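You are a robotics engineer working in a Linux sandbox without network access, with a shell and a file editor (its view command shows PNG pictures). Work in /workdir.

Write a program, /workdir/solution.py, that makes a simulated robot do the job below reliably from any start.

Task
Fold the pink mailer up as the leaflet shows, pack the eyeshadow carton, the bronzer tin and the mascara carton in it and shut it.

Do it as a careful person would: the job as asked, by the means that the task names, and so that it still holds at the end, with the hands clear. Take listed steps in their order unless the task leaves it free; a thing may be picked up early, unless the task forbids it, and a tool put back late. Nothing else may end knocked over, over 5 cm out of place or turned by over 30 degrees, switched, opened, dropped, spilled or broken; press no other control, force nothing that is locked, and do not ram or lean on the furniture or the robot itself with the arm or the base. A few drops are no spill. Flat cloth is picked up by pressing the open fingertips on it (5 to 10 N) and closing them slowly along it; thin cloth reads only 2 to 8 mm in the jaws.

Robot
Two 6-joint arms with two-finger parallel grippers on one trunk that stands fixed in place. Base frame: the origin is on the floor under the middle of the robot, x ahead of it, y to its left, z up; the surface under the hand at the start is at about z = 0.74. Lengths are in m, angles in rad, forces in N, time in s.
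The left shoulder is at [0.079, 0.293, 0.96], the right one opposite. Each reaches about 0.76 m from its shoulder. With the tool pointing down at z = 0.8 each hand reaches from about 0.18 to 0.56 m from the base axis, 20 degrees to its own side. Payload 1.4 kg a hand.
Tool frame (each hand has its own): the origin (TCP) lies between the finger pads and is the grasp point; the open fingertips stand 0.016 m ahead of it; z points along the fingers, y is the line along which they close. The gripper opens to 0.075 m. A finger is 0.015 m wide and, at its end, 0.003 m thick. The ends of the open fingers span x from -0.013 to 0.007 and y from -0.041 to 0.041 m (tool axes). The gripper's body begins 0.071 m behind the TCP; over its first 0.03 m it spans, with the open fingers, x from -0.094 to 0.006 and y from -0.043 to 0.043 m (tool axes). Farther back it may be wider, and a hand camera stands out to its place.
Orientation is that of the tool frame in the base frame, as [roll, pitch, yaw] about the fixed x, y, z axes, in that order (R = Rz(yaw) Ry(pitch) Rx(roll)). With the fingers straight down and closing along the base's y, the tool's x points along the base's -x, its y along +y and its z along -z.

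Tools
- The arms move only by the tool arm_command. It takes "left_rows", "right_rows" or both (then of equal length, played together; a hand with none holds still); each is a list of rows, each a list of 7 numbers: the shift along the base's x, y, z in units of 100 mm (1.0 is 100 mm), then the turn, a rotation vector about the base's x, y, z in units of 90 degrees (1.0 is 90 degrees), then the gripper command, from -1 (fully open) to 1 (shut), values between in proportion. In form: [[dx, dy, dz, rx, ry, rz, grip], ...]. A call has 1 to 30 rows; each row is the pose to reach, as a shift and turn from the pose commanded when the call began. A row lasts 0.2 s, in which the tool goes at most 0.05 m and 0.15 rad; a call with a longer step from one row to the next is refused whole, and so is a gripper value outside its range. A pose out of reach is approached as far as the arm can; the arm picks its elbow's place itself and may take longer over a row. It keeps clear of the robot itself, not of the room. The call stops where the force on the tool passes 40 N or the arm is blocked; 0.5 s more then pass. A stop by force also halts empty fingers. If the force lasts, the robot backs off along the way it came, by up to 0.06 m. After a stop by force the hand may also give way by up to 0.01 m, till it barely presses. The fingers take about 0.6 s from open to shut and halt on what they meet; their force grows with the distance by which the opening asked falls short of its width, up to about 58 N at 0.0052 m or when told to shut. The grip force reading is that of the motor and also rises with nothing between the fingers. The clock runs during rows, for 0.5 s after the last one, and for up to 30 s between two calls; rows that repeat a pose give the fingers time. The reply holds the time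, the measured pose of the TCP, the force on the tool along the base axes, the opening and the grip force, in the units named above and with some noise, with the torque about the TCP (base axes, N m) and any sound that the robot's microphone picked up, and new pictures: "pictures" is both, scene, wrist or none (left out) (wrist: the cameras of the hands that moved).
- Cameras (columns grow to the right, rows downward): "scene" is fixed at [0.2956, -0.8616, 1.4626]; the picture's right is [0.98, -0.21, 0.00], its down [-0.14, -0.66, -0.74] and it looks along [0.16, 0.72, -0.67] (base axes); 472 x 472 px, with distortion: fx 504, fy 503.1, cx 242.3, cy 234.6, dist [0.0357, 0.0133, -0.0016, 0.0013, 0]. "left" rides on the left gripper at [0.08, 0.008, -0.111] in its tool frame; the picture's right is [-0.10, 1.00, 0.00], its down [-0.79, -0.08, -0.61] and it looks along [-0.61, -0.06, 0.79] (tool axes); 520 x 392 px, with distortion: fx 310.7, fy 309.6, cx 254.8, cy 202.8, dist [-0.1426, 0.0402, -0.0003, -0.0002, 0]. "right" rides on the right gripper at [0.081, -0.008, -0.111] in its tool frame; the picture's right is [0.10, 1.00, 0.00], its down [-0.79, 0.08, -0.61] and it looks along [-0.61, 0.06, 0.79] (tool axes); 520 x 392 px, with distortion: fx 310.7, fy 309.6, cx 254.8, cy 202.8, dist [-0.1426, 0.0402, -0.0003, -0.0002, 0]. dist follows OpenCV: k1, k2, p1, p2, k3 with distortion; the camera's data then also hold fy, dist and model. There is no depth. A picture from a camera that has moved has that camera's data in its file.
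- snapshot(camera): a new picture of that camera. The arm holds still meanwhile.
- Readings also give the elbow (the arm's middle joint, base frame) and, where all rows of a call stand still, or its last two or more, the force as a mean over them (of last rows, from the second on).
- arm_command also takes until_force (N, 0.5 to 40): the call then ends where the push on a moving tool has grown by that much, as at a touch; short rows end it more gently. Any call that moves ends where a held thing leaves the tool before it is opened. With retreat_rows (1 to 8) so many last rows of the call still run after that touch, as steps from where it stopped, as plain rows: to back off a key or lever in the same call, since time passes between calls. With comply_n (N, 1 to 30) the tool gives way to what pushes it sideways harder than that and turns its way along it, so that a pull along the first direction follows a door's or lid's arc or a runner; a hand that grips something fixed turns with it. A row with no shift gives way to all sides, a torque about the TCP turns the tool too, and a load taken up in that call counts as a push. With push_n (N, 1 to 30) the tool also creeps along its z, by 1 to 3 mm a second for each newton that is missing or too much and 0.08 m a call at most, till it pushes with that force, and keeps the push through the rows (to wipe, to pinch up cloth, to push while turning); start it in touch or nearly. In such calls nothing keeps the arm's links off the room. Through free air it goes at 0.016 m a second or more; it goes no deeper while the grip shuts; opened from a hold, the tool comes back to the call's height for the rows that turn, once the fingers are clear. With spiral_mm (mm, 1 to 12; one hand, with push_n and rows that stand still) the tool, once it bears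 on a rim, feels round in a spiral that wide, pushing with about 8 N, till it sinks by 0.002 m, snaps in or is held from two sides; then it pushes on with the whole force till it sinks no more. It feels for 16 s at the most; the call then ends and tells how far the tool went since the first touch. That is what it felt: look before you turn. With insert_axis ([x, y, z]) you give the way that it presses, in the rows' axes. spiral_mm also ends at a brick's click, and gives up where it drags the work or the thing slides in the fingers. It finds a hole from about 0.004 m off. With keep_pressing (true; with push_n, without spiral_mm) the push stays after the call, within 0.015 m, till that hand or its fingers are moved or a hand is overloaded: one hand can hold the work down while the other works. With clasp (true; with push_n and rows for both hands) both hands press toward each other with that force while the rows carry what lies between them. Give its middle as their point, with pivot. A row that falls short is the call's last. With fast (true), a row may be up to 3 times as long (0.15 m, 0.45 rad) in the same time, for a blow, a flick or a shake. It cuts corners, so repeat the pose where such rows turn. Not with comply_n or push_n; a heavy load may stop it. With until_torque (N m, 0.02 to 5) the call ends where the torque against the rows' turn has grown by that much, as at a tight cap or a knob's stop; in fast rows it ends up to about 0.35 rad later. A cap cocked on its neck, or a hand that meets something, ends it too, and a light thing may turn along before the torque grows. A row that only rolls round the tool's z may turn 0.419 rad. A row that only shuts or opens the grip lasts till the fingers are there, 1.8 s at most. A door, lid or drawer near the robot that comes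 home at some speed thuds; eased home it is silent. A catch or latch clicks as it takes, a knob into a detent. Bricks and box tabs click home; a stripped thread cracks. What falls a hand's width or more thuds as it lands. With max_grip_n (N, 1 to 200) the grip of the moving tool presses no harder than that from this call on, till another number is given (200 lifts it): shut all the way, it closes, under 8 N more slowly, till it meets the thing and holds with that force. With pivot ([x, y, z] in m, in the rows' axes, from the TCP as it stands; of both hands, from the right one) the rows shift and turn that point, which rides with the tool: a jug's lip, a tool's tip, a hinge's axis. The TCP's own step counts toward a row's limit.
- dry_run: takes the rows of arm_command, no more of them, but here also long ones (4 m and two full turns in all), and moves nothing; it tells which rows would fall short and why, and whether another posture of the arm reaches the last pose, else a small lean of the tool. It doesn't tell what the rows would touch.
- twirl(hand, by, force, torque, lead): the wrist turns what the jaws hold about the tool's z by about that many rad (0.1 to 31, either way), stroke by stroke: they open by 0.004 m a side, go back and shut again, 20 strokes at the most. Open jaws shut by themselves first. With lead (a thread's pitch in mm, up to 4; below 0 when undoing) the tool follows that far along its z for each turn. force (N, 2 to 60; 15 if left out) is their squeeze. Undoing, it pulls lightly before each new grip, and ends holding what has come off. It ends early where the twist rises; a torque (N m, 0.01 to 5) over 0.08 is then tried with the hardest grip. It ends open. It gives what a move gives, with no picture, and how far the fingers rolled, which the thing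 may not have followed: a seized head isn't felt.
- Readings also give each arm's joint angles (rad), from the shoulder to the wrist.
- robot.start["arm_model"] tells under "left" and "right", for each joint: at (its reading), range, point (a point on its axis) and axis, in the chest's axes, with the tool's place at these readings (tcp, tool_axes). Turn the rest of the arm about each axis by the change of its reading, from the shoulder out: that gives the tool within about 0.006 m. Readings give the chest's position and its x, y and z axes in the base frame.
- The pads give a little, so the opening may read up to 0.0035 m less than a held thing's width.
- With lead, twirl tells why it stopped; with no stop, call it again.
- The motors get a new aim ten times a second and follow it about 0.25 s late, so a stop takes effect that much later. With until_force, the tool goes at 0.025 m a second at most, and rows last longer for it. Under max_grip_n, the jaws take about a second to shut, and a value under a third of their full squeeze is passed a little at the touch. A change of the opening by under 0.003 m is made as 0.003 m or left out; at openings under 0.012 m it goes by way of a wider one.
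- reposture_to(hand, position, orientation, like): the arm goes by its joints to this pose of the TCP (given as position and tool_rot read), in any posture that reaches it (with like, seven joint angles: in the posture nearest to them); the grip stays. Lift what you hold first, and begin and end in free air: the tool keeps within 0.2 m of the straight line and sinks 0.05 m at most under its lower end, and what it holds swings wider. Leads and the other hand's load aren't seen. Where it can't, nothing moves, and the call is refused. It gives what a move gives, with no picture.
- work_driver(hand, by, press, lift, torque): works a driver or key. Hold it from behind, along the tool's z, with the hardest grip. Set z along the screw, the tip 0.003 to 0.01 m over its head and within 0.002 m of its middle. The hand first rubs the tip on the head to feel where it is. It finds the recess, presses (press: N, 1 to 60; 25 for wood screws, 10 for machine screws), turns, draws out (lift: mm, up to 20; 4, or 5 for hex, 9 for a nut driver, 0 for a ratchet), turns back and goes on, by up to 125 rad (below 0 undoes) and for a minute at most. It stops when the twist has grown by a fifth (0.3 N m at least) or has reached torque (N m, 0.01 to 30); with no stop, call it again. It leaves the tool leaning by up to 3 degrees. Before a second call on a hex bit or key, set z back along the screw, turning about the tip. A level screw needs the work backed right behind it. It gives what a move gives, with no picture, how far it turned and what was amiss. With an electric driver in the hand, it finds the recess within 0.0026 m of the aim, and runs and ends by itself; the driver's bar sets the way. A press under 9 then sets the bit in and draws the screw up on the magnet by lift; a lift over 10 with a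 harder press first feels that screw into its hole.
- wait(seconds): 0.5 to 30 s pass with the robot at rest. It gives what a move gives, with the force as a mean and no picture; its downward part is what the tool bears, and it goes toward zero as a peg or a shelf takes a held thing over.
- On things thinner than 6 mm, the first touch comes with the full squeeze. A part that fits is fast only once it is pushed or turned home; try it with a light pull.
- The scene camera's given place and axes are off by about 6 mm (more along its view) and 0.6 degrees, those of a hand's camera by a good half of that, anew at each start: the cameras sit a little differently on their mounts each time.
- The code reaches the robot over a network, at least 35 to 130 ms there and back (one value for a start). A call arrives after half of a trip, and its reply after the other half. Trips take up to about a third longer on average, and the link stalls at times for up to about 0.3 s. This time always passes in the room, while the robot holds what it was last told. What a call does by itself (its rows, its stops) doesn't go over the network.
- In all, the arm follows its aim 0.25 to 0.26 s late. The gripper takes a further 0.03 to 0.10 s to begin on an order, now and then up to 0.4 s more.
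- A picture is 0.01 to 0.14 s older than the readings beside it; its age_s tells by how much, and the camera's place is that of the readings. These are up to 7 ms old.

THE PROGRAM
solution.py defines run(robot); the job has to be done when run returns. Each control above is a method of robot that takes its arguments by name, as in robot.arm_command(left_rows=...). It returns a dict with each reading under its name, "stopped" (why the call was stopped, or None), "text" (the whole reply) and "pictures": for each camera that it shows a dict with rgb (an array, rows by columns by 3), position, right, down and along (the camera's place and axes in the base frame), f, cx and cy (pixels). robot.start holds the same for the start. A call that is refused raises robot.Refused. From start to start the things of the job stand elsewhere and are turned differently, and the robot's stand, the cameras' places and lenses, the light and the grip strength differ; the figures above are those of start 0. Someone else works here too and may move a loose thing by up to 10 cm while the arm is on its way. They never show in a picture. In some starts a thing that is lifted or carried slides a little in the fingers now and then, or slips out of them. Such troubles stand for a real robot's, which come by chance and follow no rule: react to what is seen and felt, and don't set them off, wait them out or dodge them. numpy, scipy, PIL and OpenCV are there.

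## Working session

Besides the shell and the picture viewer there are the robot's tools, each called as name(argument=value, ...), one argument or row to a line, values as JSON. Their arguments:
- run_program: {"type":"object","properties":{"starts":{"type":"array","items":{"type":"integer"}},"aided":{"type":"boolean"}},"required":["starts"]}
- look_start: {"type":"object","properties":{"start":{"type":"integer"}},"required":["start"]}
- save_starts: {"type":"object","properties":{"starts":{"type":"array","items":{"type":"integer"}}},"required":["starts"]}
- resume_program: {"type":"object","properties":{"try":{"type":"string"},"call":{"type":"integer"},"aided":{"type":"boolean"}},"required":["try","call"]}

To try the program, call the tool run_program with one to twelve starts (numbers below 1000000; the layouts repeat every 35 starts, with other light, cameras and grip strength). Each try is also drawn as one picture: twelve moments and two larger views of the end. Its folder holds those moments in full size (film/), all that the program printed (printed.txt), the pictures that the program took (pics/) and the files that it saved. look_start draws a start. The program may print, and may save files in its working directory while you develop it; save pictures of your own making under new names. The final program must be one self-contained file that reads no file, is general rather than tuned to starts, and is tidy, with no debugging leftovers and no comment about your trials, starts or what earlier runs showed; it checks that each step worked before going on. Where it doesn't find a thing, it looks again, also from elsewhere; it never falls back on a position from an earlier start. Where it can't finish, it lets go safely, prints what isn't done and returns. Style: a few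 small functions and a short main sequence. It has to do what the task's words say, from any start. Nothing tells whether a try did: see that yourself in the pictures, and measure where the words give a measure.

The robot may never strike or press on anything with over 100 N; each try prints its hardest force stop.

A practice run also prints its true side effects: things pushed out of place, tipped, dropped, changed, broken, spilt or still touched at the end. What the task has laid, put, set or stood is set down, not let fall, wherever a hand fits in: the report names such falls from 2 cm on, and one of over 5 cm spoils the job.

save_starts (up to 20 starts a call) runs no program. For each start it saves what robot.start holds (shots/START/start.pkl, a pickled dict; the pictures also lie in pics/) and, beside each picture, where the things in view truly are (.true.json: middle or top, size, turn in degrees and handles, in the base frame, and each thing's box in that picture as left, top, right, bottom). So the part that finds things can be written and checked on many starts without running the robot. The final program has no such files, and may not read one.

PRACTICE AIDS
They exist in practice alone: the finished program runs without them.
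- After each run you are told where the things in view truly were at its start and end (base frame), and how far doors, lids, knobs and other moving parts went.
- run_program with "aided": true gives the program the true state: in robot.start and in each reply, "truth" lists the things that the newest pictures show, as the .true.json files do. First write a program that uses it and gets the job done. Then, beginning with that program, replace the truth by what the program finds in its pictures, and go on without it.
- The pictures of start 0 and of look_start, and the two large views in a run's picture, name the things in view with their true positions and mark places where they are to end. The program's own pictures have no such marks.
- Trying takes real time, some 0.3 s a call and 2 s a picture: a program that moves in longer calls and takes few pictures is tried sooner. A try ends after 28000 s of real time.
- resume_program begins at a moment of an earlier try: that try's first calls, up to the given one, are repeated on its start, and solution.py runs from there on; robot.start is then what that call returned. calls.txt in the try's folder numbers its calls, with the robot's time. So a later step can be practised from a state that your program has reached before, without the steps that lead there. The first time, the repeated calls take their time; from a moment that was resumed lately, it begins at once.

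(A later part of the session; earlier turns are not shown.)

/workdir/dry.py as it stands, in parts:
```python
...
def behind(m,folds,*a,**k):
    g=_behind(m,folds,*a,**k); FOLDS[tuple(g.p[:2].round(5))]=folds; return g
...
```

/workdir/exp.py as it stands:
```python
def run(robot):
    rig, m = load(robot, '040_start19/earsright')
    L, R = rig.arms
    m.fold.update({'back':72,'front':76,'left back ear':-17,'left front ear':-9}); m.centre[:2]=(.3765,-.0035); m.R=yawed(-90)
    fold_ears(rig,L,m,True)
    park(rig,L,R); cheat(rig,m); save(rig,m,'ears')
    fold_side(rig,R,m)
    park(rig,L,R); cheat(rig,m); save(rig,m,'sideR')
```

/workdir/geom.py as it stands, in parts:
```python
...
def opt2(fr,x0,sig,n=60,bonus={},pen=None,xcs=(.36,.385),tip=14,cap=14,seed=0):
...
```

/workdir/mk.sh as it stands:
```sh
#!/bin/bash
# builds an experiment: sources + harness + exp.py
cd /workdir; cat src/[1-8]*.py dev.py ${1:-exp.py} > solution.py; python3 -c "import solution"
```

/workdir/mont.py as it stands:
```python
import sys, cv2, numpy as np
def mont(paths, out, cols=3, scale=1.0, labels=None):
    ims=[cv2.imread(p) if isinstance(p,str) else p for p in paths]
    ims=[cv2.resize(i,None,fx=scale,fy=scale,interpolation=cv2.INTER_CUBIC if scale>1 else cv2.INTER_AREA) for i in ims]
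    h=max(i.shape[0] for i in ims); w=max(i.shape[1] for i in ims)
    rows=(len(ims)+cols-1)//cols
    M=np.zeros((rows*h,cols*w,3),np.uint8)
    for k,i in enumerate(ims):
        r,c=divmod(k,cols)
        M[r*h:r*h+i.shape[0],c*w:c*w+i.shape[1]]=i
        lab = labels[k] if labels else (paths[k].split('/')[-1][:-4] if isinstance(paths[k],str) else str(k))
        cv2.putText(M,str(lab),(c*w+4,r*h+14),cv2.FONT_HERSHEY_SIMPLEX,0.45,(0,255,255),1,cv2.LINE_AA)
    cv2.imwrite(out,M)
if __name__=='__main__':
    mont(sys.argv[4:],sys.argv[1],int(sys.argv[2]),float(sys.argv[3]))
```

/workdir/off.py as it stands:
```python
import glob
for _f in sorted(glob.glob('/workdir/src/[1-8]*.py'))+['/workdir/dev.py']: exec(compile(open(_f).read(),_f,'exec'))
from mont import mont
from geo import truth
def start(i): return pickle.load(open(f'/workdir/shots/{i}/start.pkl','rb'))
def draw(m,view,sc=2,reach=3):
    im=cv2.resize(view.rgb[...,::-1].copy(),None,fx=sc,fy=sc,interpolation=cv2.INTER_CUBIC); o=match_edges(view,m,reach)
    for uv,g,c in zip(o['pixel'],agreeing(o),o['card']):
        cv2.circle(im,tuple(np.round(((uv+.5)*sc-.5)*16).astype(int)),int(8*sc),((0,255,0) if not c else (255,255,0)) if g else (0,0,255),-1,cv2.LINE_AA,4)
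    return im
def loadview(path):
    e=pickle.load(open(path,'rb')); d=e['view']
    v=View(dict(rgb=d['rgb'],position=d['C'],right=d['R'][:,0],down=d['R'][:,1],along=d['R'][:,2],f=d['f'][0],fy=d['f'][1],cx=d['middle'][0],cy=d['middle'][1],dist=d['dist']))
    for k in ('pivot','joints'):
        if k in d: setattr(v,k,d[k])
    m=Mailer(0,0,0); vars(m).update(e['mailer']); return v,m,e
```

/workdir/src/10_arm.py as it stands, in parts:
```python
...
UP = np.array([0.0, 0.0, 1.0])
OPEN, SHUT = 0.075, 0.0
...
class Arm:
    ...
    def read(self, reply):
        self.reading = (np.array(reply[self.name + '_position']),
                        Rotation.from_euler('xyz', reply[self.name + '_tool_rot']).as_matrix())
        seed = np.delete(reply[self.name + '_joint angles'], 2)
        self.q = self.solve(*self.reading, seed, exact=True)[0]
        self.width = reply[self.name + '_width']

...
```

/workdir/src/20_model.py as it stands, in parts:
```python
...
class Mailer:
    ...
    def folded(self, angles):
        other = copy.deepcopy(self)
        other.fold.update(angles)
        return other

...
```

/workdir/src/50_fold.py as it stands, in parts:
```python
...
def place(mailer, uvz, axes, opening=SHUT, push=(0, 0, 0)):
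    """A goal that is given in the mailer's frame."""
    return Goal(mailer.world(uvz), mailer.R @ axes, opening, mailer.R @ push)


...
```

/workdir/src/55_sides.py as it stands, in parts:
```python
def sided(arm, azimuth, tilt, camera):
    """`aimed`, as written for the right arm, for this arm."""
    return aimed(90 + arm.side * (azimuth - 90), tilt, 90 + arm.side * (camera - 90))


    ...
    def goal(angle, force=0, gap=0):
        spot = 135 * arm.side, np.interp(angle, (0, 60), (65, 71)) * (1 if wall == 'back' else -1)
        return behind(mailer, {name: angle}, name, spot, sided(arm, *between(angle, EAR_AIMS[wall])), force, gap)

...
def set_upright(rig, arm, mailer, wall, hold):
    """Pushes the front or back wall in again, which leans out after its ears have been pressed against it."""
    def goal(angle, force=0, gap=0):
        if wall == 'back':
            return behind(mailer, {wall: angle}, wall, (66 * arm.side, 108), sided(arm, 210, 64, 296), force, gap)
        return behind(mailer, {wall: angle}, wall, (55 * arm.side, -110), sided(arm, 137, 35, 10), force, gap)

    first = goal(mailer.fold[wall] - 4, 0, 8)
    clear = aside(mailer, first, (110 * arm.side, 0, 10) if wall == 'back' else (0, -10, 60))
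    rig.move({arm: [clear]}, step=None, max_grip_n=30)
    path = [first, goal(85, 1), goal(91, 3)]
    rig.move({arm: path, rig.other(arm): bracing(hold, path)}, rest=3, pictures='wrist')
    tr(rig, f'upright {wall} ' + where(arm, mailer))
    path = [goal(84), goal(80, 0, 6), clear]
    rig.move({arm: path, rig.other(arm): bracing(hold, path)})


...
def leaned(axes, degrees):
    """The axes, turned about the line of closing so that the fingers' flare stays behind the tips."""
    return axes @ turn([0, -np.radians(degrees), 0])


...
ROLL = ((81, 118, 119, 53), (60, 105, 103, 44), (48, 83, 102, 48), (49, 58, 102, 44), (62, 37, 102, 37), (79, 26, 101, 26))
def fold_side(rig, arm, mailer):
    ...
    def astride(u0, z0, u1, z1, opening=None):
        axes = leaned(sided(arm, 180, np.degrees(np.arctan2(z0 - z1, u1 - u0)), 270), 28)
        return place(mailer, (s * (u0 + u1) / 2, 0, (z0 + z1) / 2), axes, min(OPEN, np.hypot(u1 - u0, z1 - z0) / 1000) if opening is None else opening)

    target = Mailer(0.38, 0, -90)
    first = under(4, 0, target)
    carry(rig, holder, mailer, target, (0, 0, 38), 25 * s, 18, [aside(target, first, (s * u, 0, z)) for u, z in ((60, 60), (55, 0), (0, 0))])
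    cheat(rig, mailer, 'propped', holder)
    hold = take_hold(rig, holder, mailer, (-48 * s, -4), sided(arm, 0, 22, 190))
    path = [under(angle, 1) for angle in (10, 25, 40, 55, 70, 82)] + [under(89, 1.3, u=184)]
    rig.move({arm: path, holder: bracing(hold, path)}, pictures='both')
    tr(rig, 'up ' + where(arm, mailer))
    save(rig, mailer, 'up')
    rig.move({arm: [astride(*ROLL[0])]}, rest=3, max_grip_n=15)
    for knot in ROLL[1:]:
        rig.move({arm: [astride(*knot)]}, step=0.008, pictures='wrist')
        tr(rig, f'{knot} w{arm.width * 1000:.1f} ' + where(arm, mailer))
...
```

```bash
cd /workdir && sed -i 's/sided(arm, 137, 35, 10)/sided(arm, 115, 38, 205)/' src/55_sides.py && ./mk.sh && python3 dry.py
```

```text
fold_ear:22 l:lim=3
fold_ear:26 l:LFE=1
set_upright:43 l:lim=-378Traceback (most recent call last):
  File "/workdir/dry.py", line 25, in <module>
    exec(open('/workdir/'+(sys.argv[1] if len(sys.argv)>1 else 'exp.py')).read()); run(None); print('dry ok')
                                                                                   ~~~^^^^^^
  File "<string>", line 5, in run
  File "/workdir/src/55_sides.py", line 60, in fold_ears
    set_upright(rig, arm, mailer, wall, hold)
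    ~~~~~~~~~~~^^^^^^^^^^^^^^^^^^^^^^^^^^^^^^
  File "/workdir/src/55_sides.py", line 43, in set_upright
    rig.move({arm: [clear]}, step=None, max_grip_n=30)
    ~~~~~~~~^^^^^^^^^^^^^^^^^^^^^^^^^^^^^^^^^^^^^^^^^^
  File "/workdir/dry.py", line 23, in move
    return _move(self,paths,**kw)
  File "/workdir/src/10_arm.py", line 205, in move
    for knots in zip(*(arm.way_to(goal, count) for arm, goal in goals.items())):
                 ~~~^^^^^^^^^^^^^^^^^^^^^^^^^^^^^^^^^^^^^^^^^^^^^^^^^^^^^^^^^^^
  File "/workdir/src/10_arm.py", line 205, in <genexpr>
    for knots in zip(*(arm.way_to(goal, count) for arm, goal in goals.items())):
                       ~~~~~~~~~~^^^^^^^^^^^^^
  File "/workdir/dev.py", line 80, in way_checked
    out = _way(self, goal, count); p, R = self.pose(self.aim); e = np.linalg.norm(p - goal.p); an = np.degrees(np.linalg.norm(turn_of(R @ goal.R.T)))
  File "/workdir/src/10_arm.py", line 167, in way_to
    raise Trouble(f"a pose is out of the {self.name} arm's reach")
Trouble: a pose is out of the left arm's reach
```

```bash
cd /workdir && python3 - <<'E'
p='src/55_sides.py'; s=open(p).read()
s=s.replace("return behind(mailer, {wall: angle}, wall, (66 * arm.side, 108), sided(arm, 210, 64, 296), force, gap)","return behind(mailer, {wall: angle}, 'flap', (62 * arm.side, 254), sided(arm, 178, 59, 268), force / 6, 2 * gap)")
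s=s.replace("(110 * arm.side, 0, 10) if wall == 'back'","(90 * arm.side, 0, 30) if wall == 'back'")
s=s.replace("path = [first, goal(85, 1), goal(91, 3)]","path = [first, goal(85, 1), goal(92, 3)]")
open(p,'w').write(s)
E
./mk.sh && python3 dry.py
```

```text
fold_ear:22 l:lim=3
fold_ear:26 l:LFE=1
set_upright:45 l:flap=0 r:RW=3
set_upright:48 l:flap=-0
carry:78 l:front=-0
carry:86 r:RIW=1
carry:88 l:front=-1 r:RIW=1
carry:90 r:RIW=1
carry:91 r:RIW=1
take_hold:60 r:RIW=1
take_hold:61 l:linkcard=-10 r:RIW=1
fold_side:91 l:linkcard=-10 r:RIW=-1
fold_side:94 l:linkcard=-10 r:RIW=-1
fold_side:96 l:linkcard=-10 r:RIW=-1
fold_side:96 l:linkcard=-10 r:RIW=-1
fold_side:96 l:linkcard=-10 r:RIW=-1
fold_side:96 l:linkcard=-10 r:RIW=-1
fold_side:96 l:linkcard=-10 r:RIW=-1
fold_side:99 l:linkcard=-10 r:ROW=-1
fold_side:99 l:linkcard=-10 r:ROW=-1
fold_side:99 l:linkcard=-10 r:ROW=-1
fold_side:99 l:linkcard=-10 r:ROW=-1
fold_side:101 l:linkcard=-10 r:RIW=-0
fold_side:103 l:linkcard=-10
let_go:66 l:linkcard=-10
dry ok
```

```bash
cd /workdir && cat geom.py | cut -c1-220
```

```text
exec(open('/workdir/off.py').read())
from scipy.spatial import cKDTree
def _box(x,y,z,s=9):
    g=[np.linspace(a,b,max(2,int((b-a)/s)+2)) for a,b in (x,y,z)]; P=np.stack(np.meshgrid(*g),-1).reshape(-1,3)
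    return P[((P==[x[0],y[0],z[0]])|(P==[x[1],y[1],z[1]])).any(1)]
def _finger():
    P=[]
    for d in (0,4,8,13,19,26,33,40,47,54,60,66,72,80,88,98):
        x0=np.interp(d,[0,46,59,66,72],[-5,-44,-59,-74,-92]); t=np.interp(d,[0,20,40,60,88],[2,5.5,10,18,27])
        for x in np.linspace(x0,5.5,max(2,int((5.5-x0)/8)+2)):
            P+=[(x,0,-d),(x,t,-d)]
        P+=[(x0,t/2,-d),(5.5,t/2,-d)]
    return np.array(P)
FING=_finger()
_a=np.linspace(0,2*np.pi,16,endpoint=False)
BODY=np.vstack([_box((-95,6),(-44,44),(-116,-84)),[(-45+30*np.cos(a),30*np.sin(a),z) for a in _a for z in np.arange(-120,-215,-10)],_box((-15,70),(-8,8),(-141,-129)),_box((62,102),(-25,25),(-152,-112))])
def cloud(a,q,w,true=True):
    p,R,P,A=a.true_chain(q+a.sag(q),a.error) if true else a.chain(q)
    if not true: p=p+R@TIP
    F=FING+(0,w*500,0); H=np.vstack([F,F*(1,-1,1),BODY])
    links=np.vstack([np.linspace(P[i],P[j],n) for i,j,n in ((2,3,14),(3,4,5))]+[[P[3]+A[3]*.015,P[3]-A[3]*.015]])
    return p+H@R.T/1000, -H[:,2]*(np.arange(len(H))<2*len(F))+200*(np.arange(len(H))>=2*len(F)), links
DT=np.array([cv2.distanceTransform(1-p.mask,cv2.DIST_L2,5) for p in PANELS.values()])
def panel_dist(m,P,skip=()):
    R,t=m.frames(); X=np.einsum('kji,knj->kni',R,P[None]-t[:,None])*1000
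    u=np.clip(np.round(X[...,0]+260),0,519).astype(int); v=np.clip(np.round(X[...,1]+140),0,459).astype(int)
    out=np.hypot(X[...,0]+260-u,X[...,1]+140-v); D=np.hypot(DT[np.arange(len(R))[:,None],v,u]+np.where(out>1,out,0),X[...,2])-1.5
    for s in skip: D[NAMES.index(s)]=1e3
    return D
def platform(P): return np.hypot(np.maximum(P[:,0]-.14,0),np.maximum(np.maximum(P[:,2]-.915,.80-P[:,2]),0))*1000
def clearances(m,items,skip=(),tip=25):
    "items: list of (arm, goal, seed q). Returns dict of clearances in mm"
    out={}; sent=[]; qs=[]
    for a,g,q0 in items:
        g=Goal(*g); a.lead=np.zeros(6); q,e=a.solve(g.p,g.R,q0); a.aim=q; s=a.aim_at(q,np.array(g.push,float)); n=a.name[0]; qs.append(q)
        P,depth,links=cloud(a,q,g.opening); far=depth>tip
        D=panel_dist(m,P[far],skip); k=D.min(1).argmin(); out[n+':'+short(NAMES[k])]=D.min()
        out[n+':table']=min((P[far,2].min()-TABLE)*1000+5,(links[:,2].min()-TABLE)*1000-40)
        out[n+':linkcard']=panel_dist(m,links).min()-38
        S=cloud(a,s,g.opening,False); sent.append(S)
        out[n+':plat']=min(platform(S[0]).min(),platform(S[2]).min()-35)-15
        out[n+':lim']=np.minimum(s-a.range[:,0],a.range[:,1]-s).min()*150-e*3000
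        if len(items)>1: sent.append((P,depth,links))
    if len(items)>1:
        d=[]
        for A,B in ((sent[0],sent[2]),(sent[1],sent[3])):
            TA,TB=cKDTree(A[0]),cKDTree(B[0]); d.append(min(TA.query(B[0][::2])[0].min()*1000,TA.query(B[2])[0].min()*1000-38,TB.query(A[2])[0].min()*1000-38,cKDTree(A[2]).query(B[2])[0].min()*1000-76))
        out['hands']=min(d)-20
    return out,qs
def brief(c,lim=25): return ' '.join(f'{k}={v:.0f}' for k,v in sorted(c.items(),key=lambda x:x[1]) if v<lim)
def fresh():
    rig=Rig(type('R',(),dict(start=start(19)))); return rig
def picture(m,items,eyes=((-.1,-.5,1.1),(.36,0,1.7),(.36,-.9,.85)),f=900):
    ims=[]
    for eye in eyes:
        eye=np.array(eye,float); look=m.centre+(0,0,.08); z=unit(look-eye); x=unit(np.cross(z,UP if abs(z[2])<.95 else (1,0,0))); y=np.cross(z,x)
        v=View(dict(rgb=np.zeros((420,520,3),np.uint8),position=eye,right=x,down=y,along=z,f=f*np.linalg.norm(look-eye),cx=260,cy=210)); im=np.full((420,520,3),255,np.uint8)
        for n,p in PANELS.items(): cv2.polylines(im,[v.project(m.on(n,np.c_[p.outline,0*p.outline[:,0]])).round().astype(np.int32)],True,(150,80,220),1,cv2.LINE_AA)
        for (a,g,q),col in zip(items,((200,60,0),(0,130,0))):
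            P,d,l=cloud(a,a.solve(g[0],g[1],q)[0],Goal(*g).opening)
            for uv in v.project(P): cv2.circle(im,tuple(np.round(uv).astype(int)),0,col,-1)
            for uv in v.project(l): cv2.circle(im,tuple(np.round(uv).astype(int)),int(f*.035),col,1)
        ims.append(im)
    return ims
if False:
    rig,m=restore(pickle.load(open('runs/011_start19/cal.ckpt','rb'))); L,a=rig.arms
    for t,w in ((15,.03),(20,.03),(25,.03)):
        R=m.R@facing((0,sin(t),-cos(t)),(1,0,0)); p=m.world([50,-135.2,20])+R@[0,np.sign(R[:,1]@m.R[:,1])*w/2,0]
        print(t,brief(clearances(m,[(a,(p,R,w),a.q)])[0]))
    for f,h,N,C,u,t,w in (((.25,-.15,-1),(-70,10,3),23,12,30,4,.075),((.6,0,-.8),(-35,15,3),20,9,40,10,.045)):
      for th in (0,5,15):
        R=m.R@facing((0,sin(t),-cos(t)),(1,0,0)); p=m.folded({'front':th}).on('front',(u,-127.2,-1.5))+R@[0,np.sign(R[:,1]@m.R[:,1])*w/2,0]; F=m.R@[0,C,0]
        print(th,brief(clearances(m,[(a,(p,R,w,F),a.q),(L,(m.world(h),m.R@facing(f,(0,-1,0)),0,-N*UP-.6*F),L.q)])[0],60))
def aimed(az,tilt,cam):
    "fingers tilted from straight down by tilt toward azimuth az (0=+u, 90=+v); camera toward azimuth cam"
    return turn(np.radians(tilt)*np.array([sin(az),-cos(az),0]))@facing((0,0,-1),(cos(cam),sin(cam),0))
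def score(frames,x,xcs=(.345,.385),show=False,cap=22,tip=25):
    tot=[]
    for xc in xcs:
        m0=Mailer(xc,0,-90); qs=None
        for m,goals,*skip in frames(m0,x):
            if qs is None: qs=[SEED[a.name] for a,g in goals]
            c,qs=clearances(m,[(a,g,q) for (a,g),q in zip(goals,qs)],skip[0] if skip else (),tip); tot+=list(c.values())
            if show: print('  ',xc,brief(c,cap))
    tot=np.minimum(tot,cap+10); return -np.log(np.sum(np.exp(-(tot-tot.min())/5)))*5+tot.min()
def optimise(frames,x0,sig,n=150,pen=None,seed=0,**kw):
    rng=np.random.default_rng(seed); x=np.array(x0,float); sig=np.array(sig,float); f=lambda x:score(frames,x,**kw)-(pen(x) if pen else 0); best=f(x); s=1
    for i in range(n):
        y=x+s*sig*rng.normal(size=len(x))*(rng.random(len(x))<.5); v=f(y)
        if v>best: x,best=y,v; s=min(s*1.3,1.5)
        else: s=max(s*.95,.15)
    print('best',round(best,1),x.round().tolist()); score(frames,x.round(),show=True,**kw); return x.round()
RIG=fresh(); LA,RA=RIG.arms
SEED={'right':np.array([.5,.5,1.5,.9,1.57,0]),'left':np.array([-.5,.5,1.5,.9,1.57,0])}
if abs(np.linalg.norm(LA.chain(SEED['left'])[0][1])>.4): SEED['left'][0]*=-1
def opt2(fr,x0,sig,n=60,bonus={},pen=None,xcs=(.36,.385),tip=14,cap=14,seed=0):
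    "like optimise, with a bonus for panels that are meant to be near"
    def f(x,show=False):
        tot=[]; txt={}
        for xc in xcs:
            for m,goals,*skip in fr(Mailer(xc,0,-90),x):
                qs=[SEED[a.name] for a,g in goals]
                c,qs=clearances(m,[(a,g,q) for (a,g),q in zip(goals,qs)],list(bonus)+list(skip[0] if skip else ()),tip)
                for b,w in bonus.items():
                    if w is None: continue
                    a,g=goals[0]; P,d,_=cloud(a,qs[0],Goal(*g).opening); c['*'+short(b)]=panel_dist(m,P[d>tip])[NAMES.index(b)].min()*2+w
                tot+=list(c.values())
                for k,v in c.items(): txt[k]=min(v,txt.get(k,1e3))
        if show: return brief(txt,cap)
        tot=np.minimum(tot,cap+8); return -np.log(np.sum(np.exp(-(tot-tot.min())/4)))*4+tot.min()-(pen(x) if pen else 0)
    rng=np.random.default_rng(seed); x=np.array(x0,float); sig=np.array(sig,float); best=f(x); s=1
    for i in range(n):
        y=x+s*sig*rng.normal(size=len(x))*(rng.random(len(x))<.6); v=f(y)
        if v>best: x,best=y,v; s=min(s*1.3,1.5)
        else: s=max(s*.96,.2)
    x=x.round(); print([int(k) for k in x],f(x,True),flush=True); return x
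```

```bash
cd /workdir && cat > /tmp/h.py <<'E'
exec(open('/workdir/geom.py').read())
def fr(m0,x):
    m=m0.folded({'back':88,'front':88,**{f'{a} {b} ear':90 for a in('left','right') for b in('front','back')},'right outer wall':90,'right wall top':60,'right inner wall':40})
    hold=place(m,(x[0],x[1],3),sided(RA,x[2],x[3],x[4]),SHUT,-16*UP)
    def astride(u0, z0, u1, z1):
        axes = leaned(sided(RA, 180, np.degrees(np.arctan2(z0 - z1, u1 - u0)), 270), 28)
        return place(m, ((u0 + u1) / 2, 0, (z0 + z1) / 2), axes, min(OPEN, np.hypot(u1 - u0, z1 - z0) / 1000))
    for k in (ROLL[2],ROLL[3],ROLL[5]):
        yield m,[(LA,hold),(RA,astride(*k))],('right outer wall','right wall top','right inner wall')
opt2(fr,[-48,-4,10,24,195],[8,6,15,6,12],n=70,xcs=(.375,.39),cap=16)
E
python3 /tmp/h.py
```

```text
[-58, -22, 11, 14, 188] r:RFE=5 hands=8 l:front=10
```

```bash
cd /workdir && sed -i 's/(-48 \* s, -4), sided(arm, 0, 22, 190))/(-56 * s, -19), sided(arm, 11, 15, 188))/' src/55_sides.py && ./mk.sh && python3 dry.py | tail -3
```

```text
fold_side:99 r:ROW=-1
fold_side:101 r:RIW=-0
dry ok
```

resume_program(
  try="040_start19",
  call=123,
  aided=true,
)

```text
start 19: the program crashed; ended at 424 s after 41 calls; force stops 0; side effects: gift flap is still touched; gift right front ear is still touched; gift lid is still touched; gift right dust is still touched; gift left dust is still touched; picture: runs/043_start19/film.png
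truly, at the start (base frame, m): pink mailer middle [0.379, -0.035, 0.741], turned -87.0 degrees; eyeshadow carton middle [0.289, 0.272, 0.748], turned 73.0 degrees; pink mailer inside top [0.383, -0.035, 0.743], turned -87.0 degrees; bronzer tin middle [0.4, 0.297, 0.748], turned -75.0 degrees; mascara carton middle [0.331, -0.357, 0.749], turned -54.0 degrees; pink mailer right front ear middle [0.295, -0.16, 0.741], turned to -0.0 degrees (shut 90.0, open 0.0); pink mailer left front ear middle [0.283, 0.08, 0.741], turned to -0.0 degrees (shut 90.0, open 0.0); pink mailer left wall top middle [0.37, 0.137, 0.741], turned to 0.0 degrees (shut 90.0, open 0.0); pink mailer left outer wall middle [0.372, 0.099, 0.741], turned to -0.0 degrees (shut 90.0, open 0.0); pink mailer left inner wall middle [0.368, 0.176, 0.741], turned to 0.0 degrees (shut 90.0, open 0.0); pink mailer right outer wall middle [0.386, -0.169, 0.741], turned to -0.0 degrees (shut 90.0, open 0.0); pink mailer front wall middle [0.288, -0.04, 0.741], turned to 0.0 degrees (shut 90.0, open 0.0); pink mailer right wall top middle [0.388, -0.208, 0.741], turned to 0.0 degrees (shut 90.0, open 0.0); pink mailer right inner wall middle [0.39, -0.246, 0.741], turned to 0.0 degrees (shut 90.0, open 0.0); pink mailer left back ear middle [0.464, 0.089, 0.741], turned to 0.0 degrees (shut 90.0, open 0.0); pink mailer right back ear middle [0.476, -0.15, 0.741], turned to 0.0 degrees (shut 90.0, open 0.0)
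truly, at the end (base frame, m): pink mailer middle [0.433, -0.156, 0.741], turned -78.0 degrees; eyeshadow carton middle [0.289, 0.272, 0.748], turned 73.0 degrees; bronzer tin middle [0.4, 0.297, 0.748], turned -75.0 degrees; mascara carton middle [0.317, -0.393, 0.749], turned -38.0 degrees; pink mailer right front ear middle [0.384, -0.238, 0.775], turned to 172.0 degrees (shut 90.0, open 0.0); pink mailer left front ear middle [0.371, -0.08, 0.781], turned to 108.2 degrees (shut 90.0, open 0.0); pink mailer left lid wing middle [0.422, -0.043, 0.818], turned to -12.1 degrees (shut 90.0, open 0.0); pink mailer front wall middle [0.367, -0.17, 0.775], turned to 72.0 degrees (shut 90.0, open 0.0); pink mailer left outer wall middle [0.405, -0.025, 0.742], turned to 0.0 degrees (shut 90.0, open 0.0); pink mailer right outer wall middle [0.46, -0.287, 0.742], turned to 0.0 degrees (shut 90.0, open 0.0); pink mailer left back ear middle [0.449, -0.056, 0.779], turned to 90.4 degrees (shut 90.0, open 0.0); pink mailer left wall top middle [0.397, 0.013, 0.742], turned to 0.4 degrees (shut 90.0, open 0.0); pink mailer right lid wing middle [0.467, -0.262, 0.825], turned to -28.1 degrees (shut 90.0, open 0.0); pink mailer lid middle [0.444, -0.154, 0.812], turned to 98.0 degrees (shut 90.0, open 0.0); pink mailer tuck flap middle [0.392, -0.165, 0.845], turned to -91.1 degrees (shut 90.0, open 0.0); pink mailer left inner wall middle [0.389, 0.05, 0.742], turned to 0.6 degrees (shut 90.0, open 0.0)
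truly, parts that move: pink mailer right front ear turns from 90 (shut) to 0 (open) degrees: -0 at the start, -8.7 to 172 on the way, 172 at the end; pink mailer left front ear turns from 90 (shut) to 0 (open) degrees: -0 at the start, -8.7 to 160.1 on the way, 108.2 at the end; pink mailer left wall top turns from 90 (shut) to 0 (open) degrees: 0 at the start, -0.2 to 0.6 on the way, 0.4 at the end; pink mailer left outer wall turns from 90 (shut) to 0 (open) degrees: -0 at the start, -0.5 to 1.1 on the way, 0 at the end; pink mailer left inner wall turns from 90 (shut) to 0 (open) degrees: 0 at the start, 0 to 0.6 on the way, 0.6 at the end; pink mailer right outer wall turns from 90 (shut) to 0 (open) degrees: -0 at the start, -0.3 to 6.3 on the way, 0 at the end; pink mailer front wall turns from 90 (shut) to 0 (open) degrees: 0 at the start, 0 to 92.4 on the way, 72 at the end; pink mailer right wall top turns from 90 (shut) to 0 (open) degrees: 0 at the start, -0.1 to 0.1 on the way, 0 at the end
left back ear 25 l[-133.   46.   14.] e[ 2. -2. -3.] @387,-4,2,-90,1 BW=72 FW=76 LBE=25 LFE=-9 RBE=93 RFE=95
left back ear 87 l[-97.  19.  28.] e[ 3. -4.  0.] LBE=90
left back ear 150 l[-60.  42.  24.] e[1. 2. 2.] BW=69 LBE=154
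== ear LBE=92
left front ear 31 l[-129.  -42.   18.] e[ 2. -0.  1.] @389,-3,1,-90,0 FW=80 LFE=26
left front ear 90 l[-99. -21.  24.] e[-1. -0. -1.] LFE=91
left front ear 150 l[-62. -37.  20.] e[-0.  1. -1.] FW=76 LFE=159
== ear LFE=95
upright front l[-58. -55.  55.] e[-3.  3. -0.] @392,-3,1,-91,0 FW=92
IK left 5mm 2deg [0.533 0.149 0.943] [-0.02  1.25  0.28  1.51  0.54  0.1 ]
upright back l[-61.  52. 197.] e[ 1.  1. -2.] BW=92 FW=86 lid=3
IK left 5mm 2deg [0.533 0.149 0.943] [-0.02  1.25  0.28  1.51  0.54  0.1 ]
==  lid=1
[ckpt ears call 150 t=398]
pinched 1.5 l[ 32. -46.  50.] e[ 8. 13.  3.] @443,-157,0,-74,0 FW=84 lid=83 TF=-47
lifted l[ 30. -68.  85.] e[4. 8. 3.] @403,-144,8,-75,5 lid=66 RLW=13 ROW=5 TF=-30
== propped @414,-127,0,-81,0 FW=78 RFE=109 RLW=-5 ROW=0 TF=-26
Traceback (most recent call last):
  File "solution.py", line 1024, in run
    fold_side(rig,R,m)
    ~~~~~~~~~^^^^^^^^^
  File "solution.py", line 906, in fold_side
    rig.move({arm: path, holder: bracing(hold, path)}, pictures='both')
    ~~~~~~~~^^^^^^^^^^^^^^^^^^^^^^^^^^^^^^^^^^^^^^^^^^^^^^^^^^^^^^^^^^^
  File "solution.py", line 205, in move
    for knots in zip(*(arm.way_to(goal, count) for arm, goal in goals.items())):
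                 ~~~^^^^^^^^^^^^^^^^^^^^^^^^^^^^^^^^^^^^^^^^^^^^^^^^^^^^^^^^^^^
  File "solution.py", line 205, in <genexpr>
    for knots in zip(*(arm.way_to(goal, count) for arm, goal in goals.items())):
                       ~~~~~~~~~~^^^^^^^^^^^^^
  File "solution.py", line 999, in way_checked
    out = _way(self, goal, count); p, R = self.pose(self.aim); e = np.linalg.norm(p - goal.p); an = np.degrees(np.linalg.norm(turn_of(R @ goal.R.T)))
  File "solution.py", line 167, in way_to
    raise Trouble(f"a pose is out of the {self.name} arm's reach")
<run_path>.Trouble: a pose is out of the right arm's reach
```

```bash
cd /workdir/runs/043_start19; ls film; tail -22 calls.txt | tr '\n' ';'; ls pics | tail -14 | tr '\n' ' '; python3 /workdir/mont.py /tmp/a.png 3 0.8 $(ls pics/*scene.png | tail -3) $(ls film/*.png | tail -6)
```

```text
00_256s.png
01_269s.png
02_301s.png
03_319s.png
04_336s.png
05_356s.png
06_375s.png
07_378s.png
08_398s.png
09_398s.png
10_419s.png
11_424s.png
143 381.9 s arm_command;144 383.9 s arm_command;145 386.8 s arm_command;146 390.4 s arm_command;147 393.1 s arm_command;148 396.1 s arm_command;149 398.4 s arm_command;150 398.5 s snapshot;151 401.3 s arm_command;152 402.6 s arm_command;153 406.9 s arm_command;154 408.5 s arm_command;155 411.3 s arm_command;156 413.2 s arm_command;157 415.0 s arm_command;158 416.2 s arm_command;159 417.6 s arm_command;160 418.6 s wait;161 418.7 s snapshot;162 418.8 s snapshot;163 420.7 s arm_command;164 423.8 s arm_command;185_left.json 185_left.png 185_right.json 185_right.png 190_scene.json 190_scene.png 195_right.json 195_right.png 195_scene.json 195_scene.png 201_left.json 201_left.png 202_scene.json 202_scene.png 
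```

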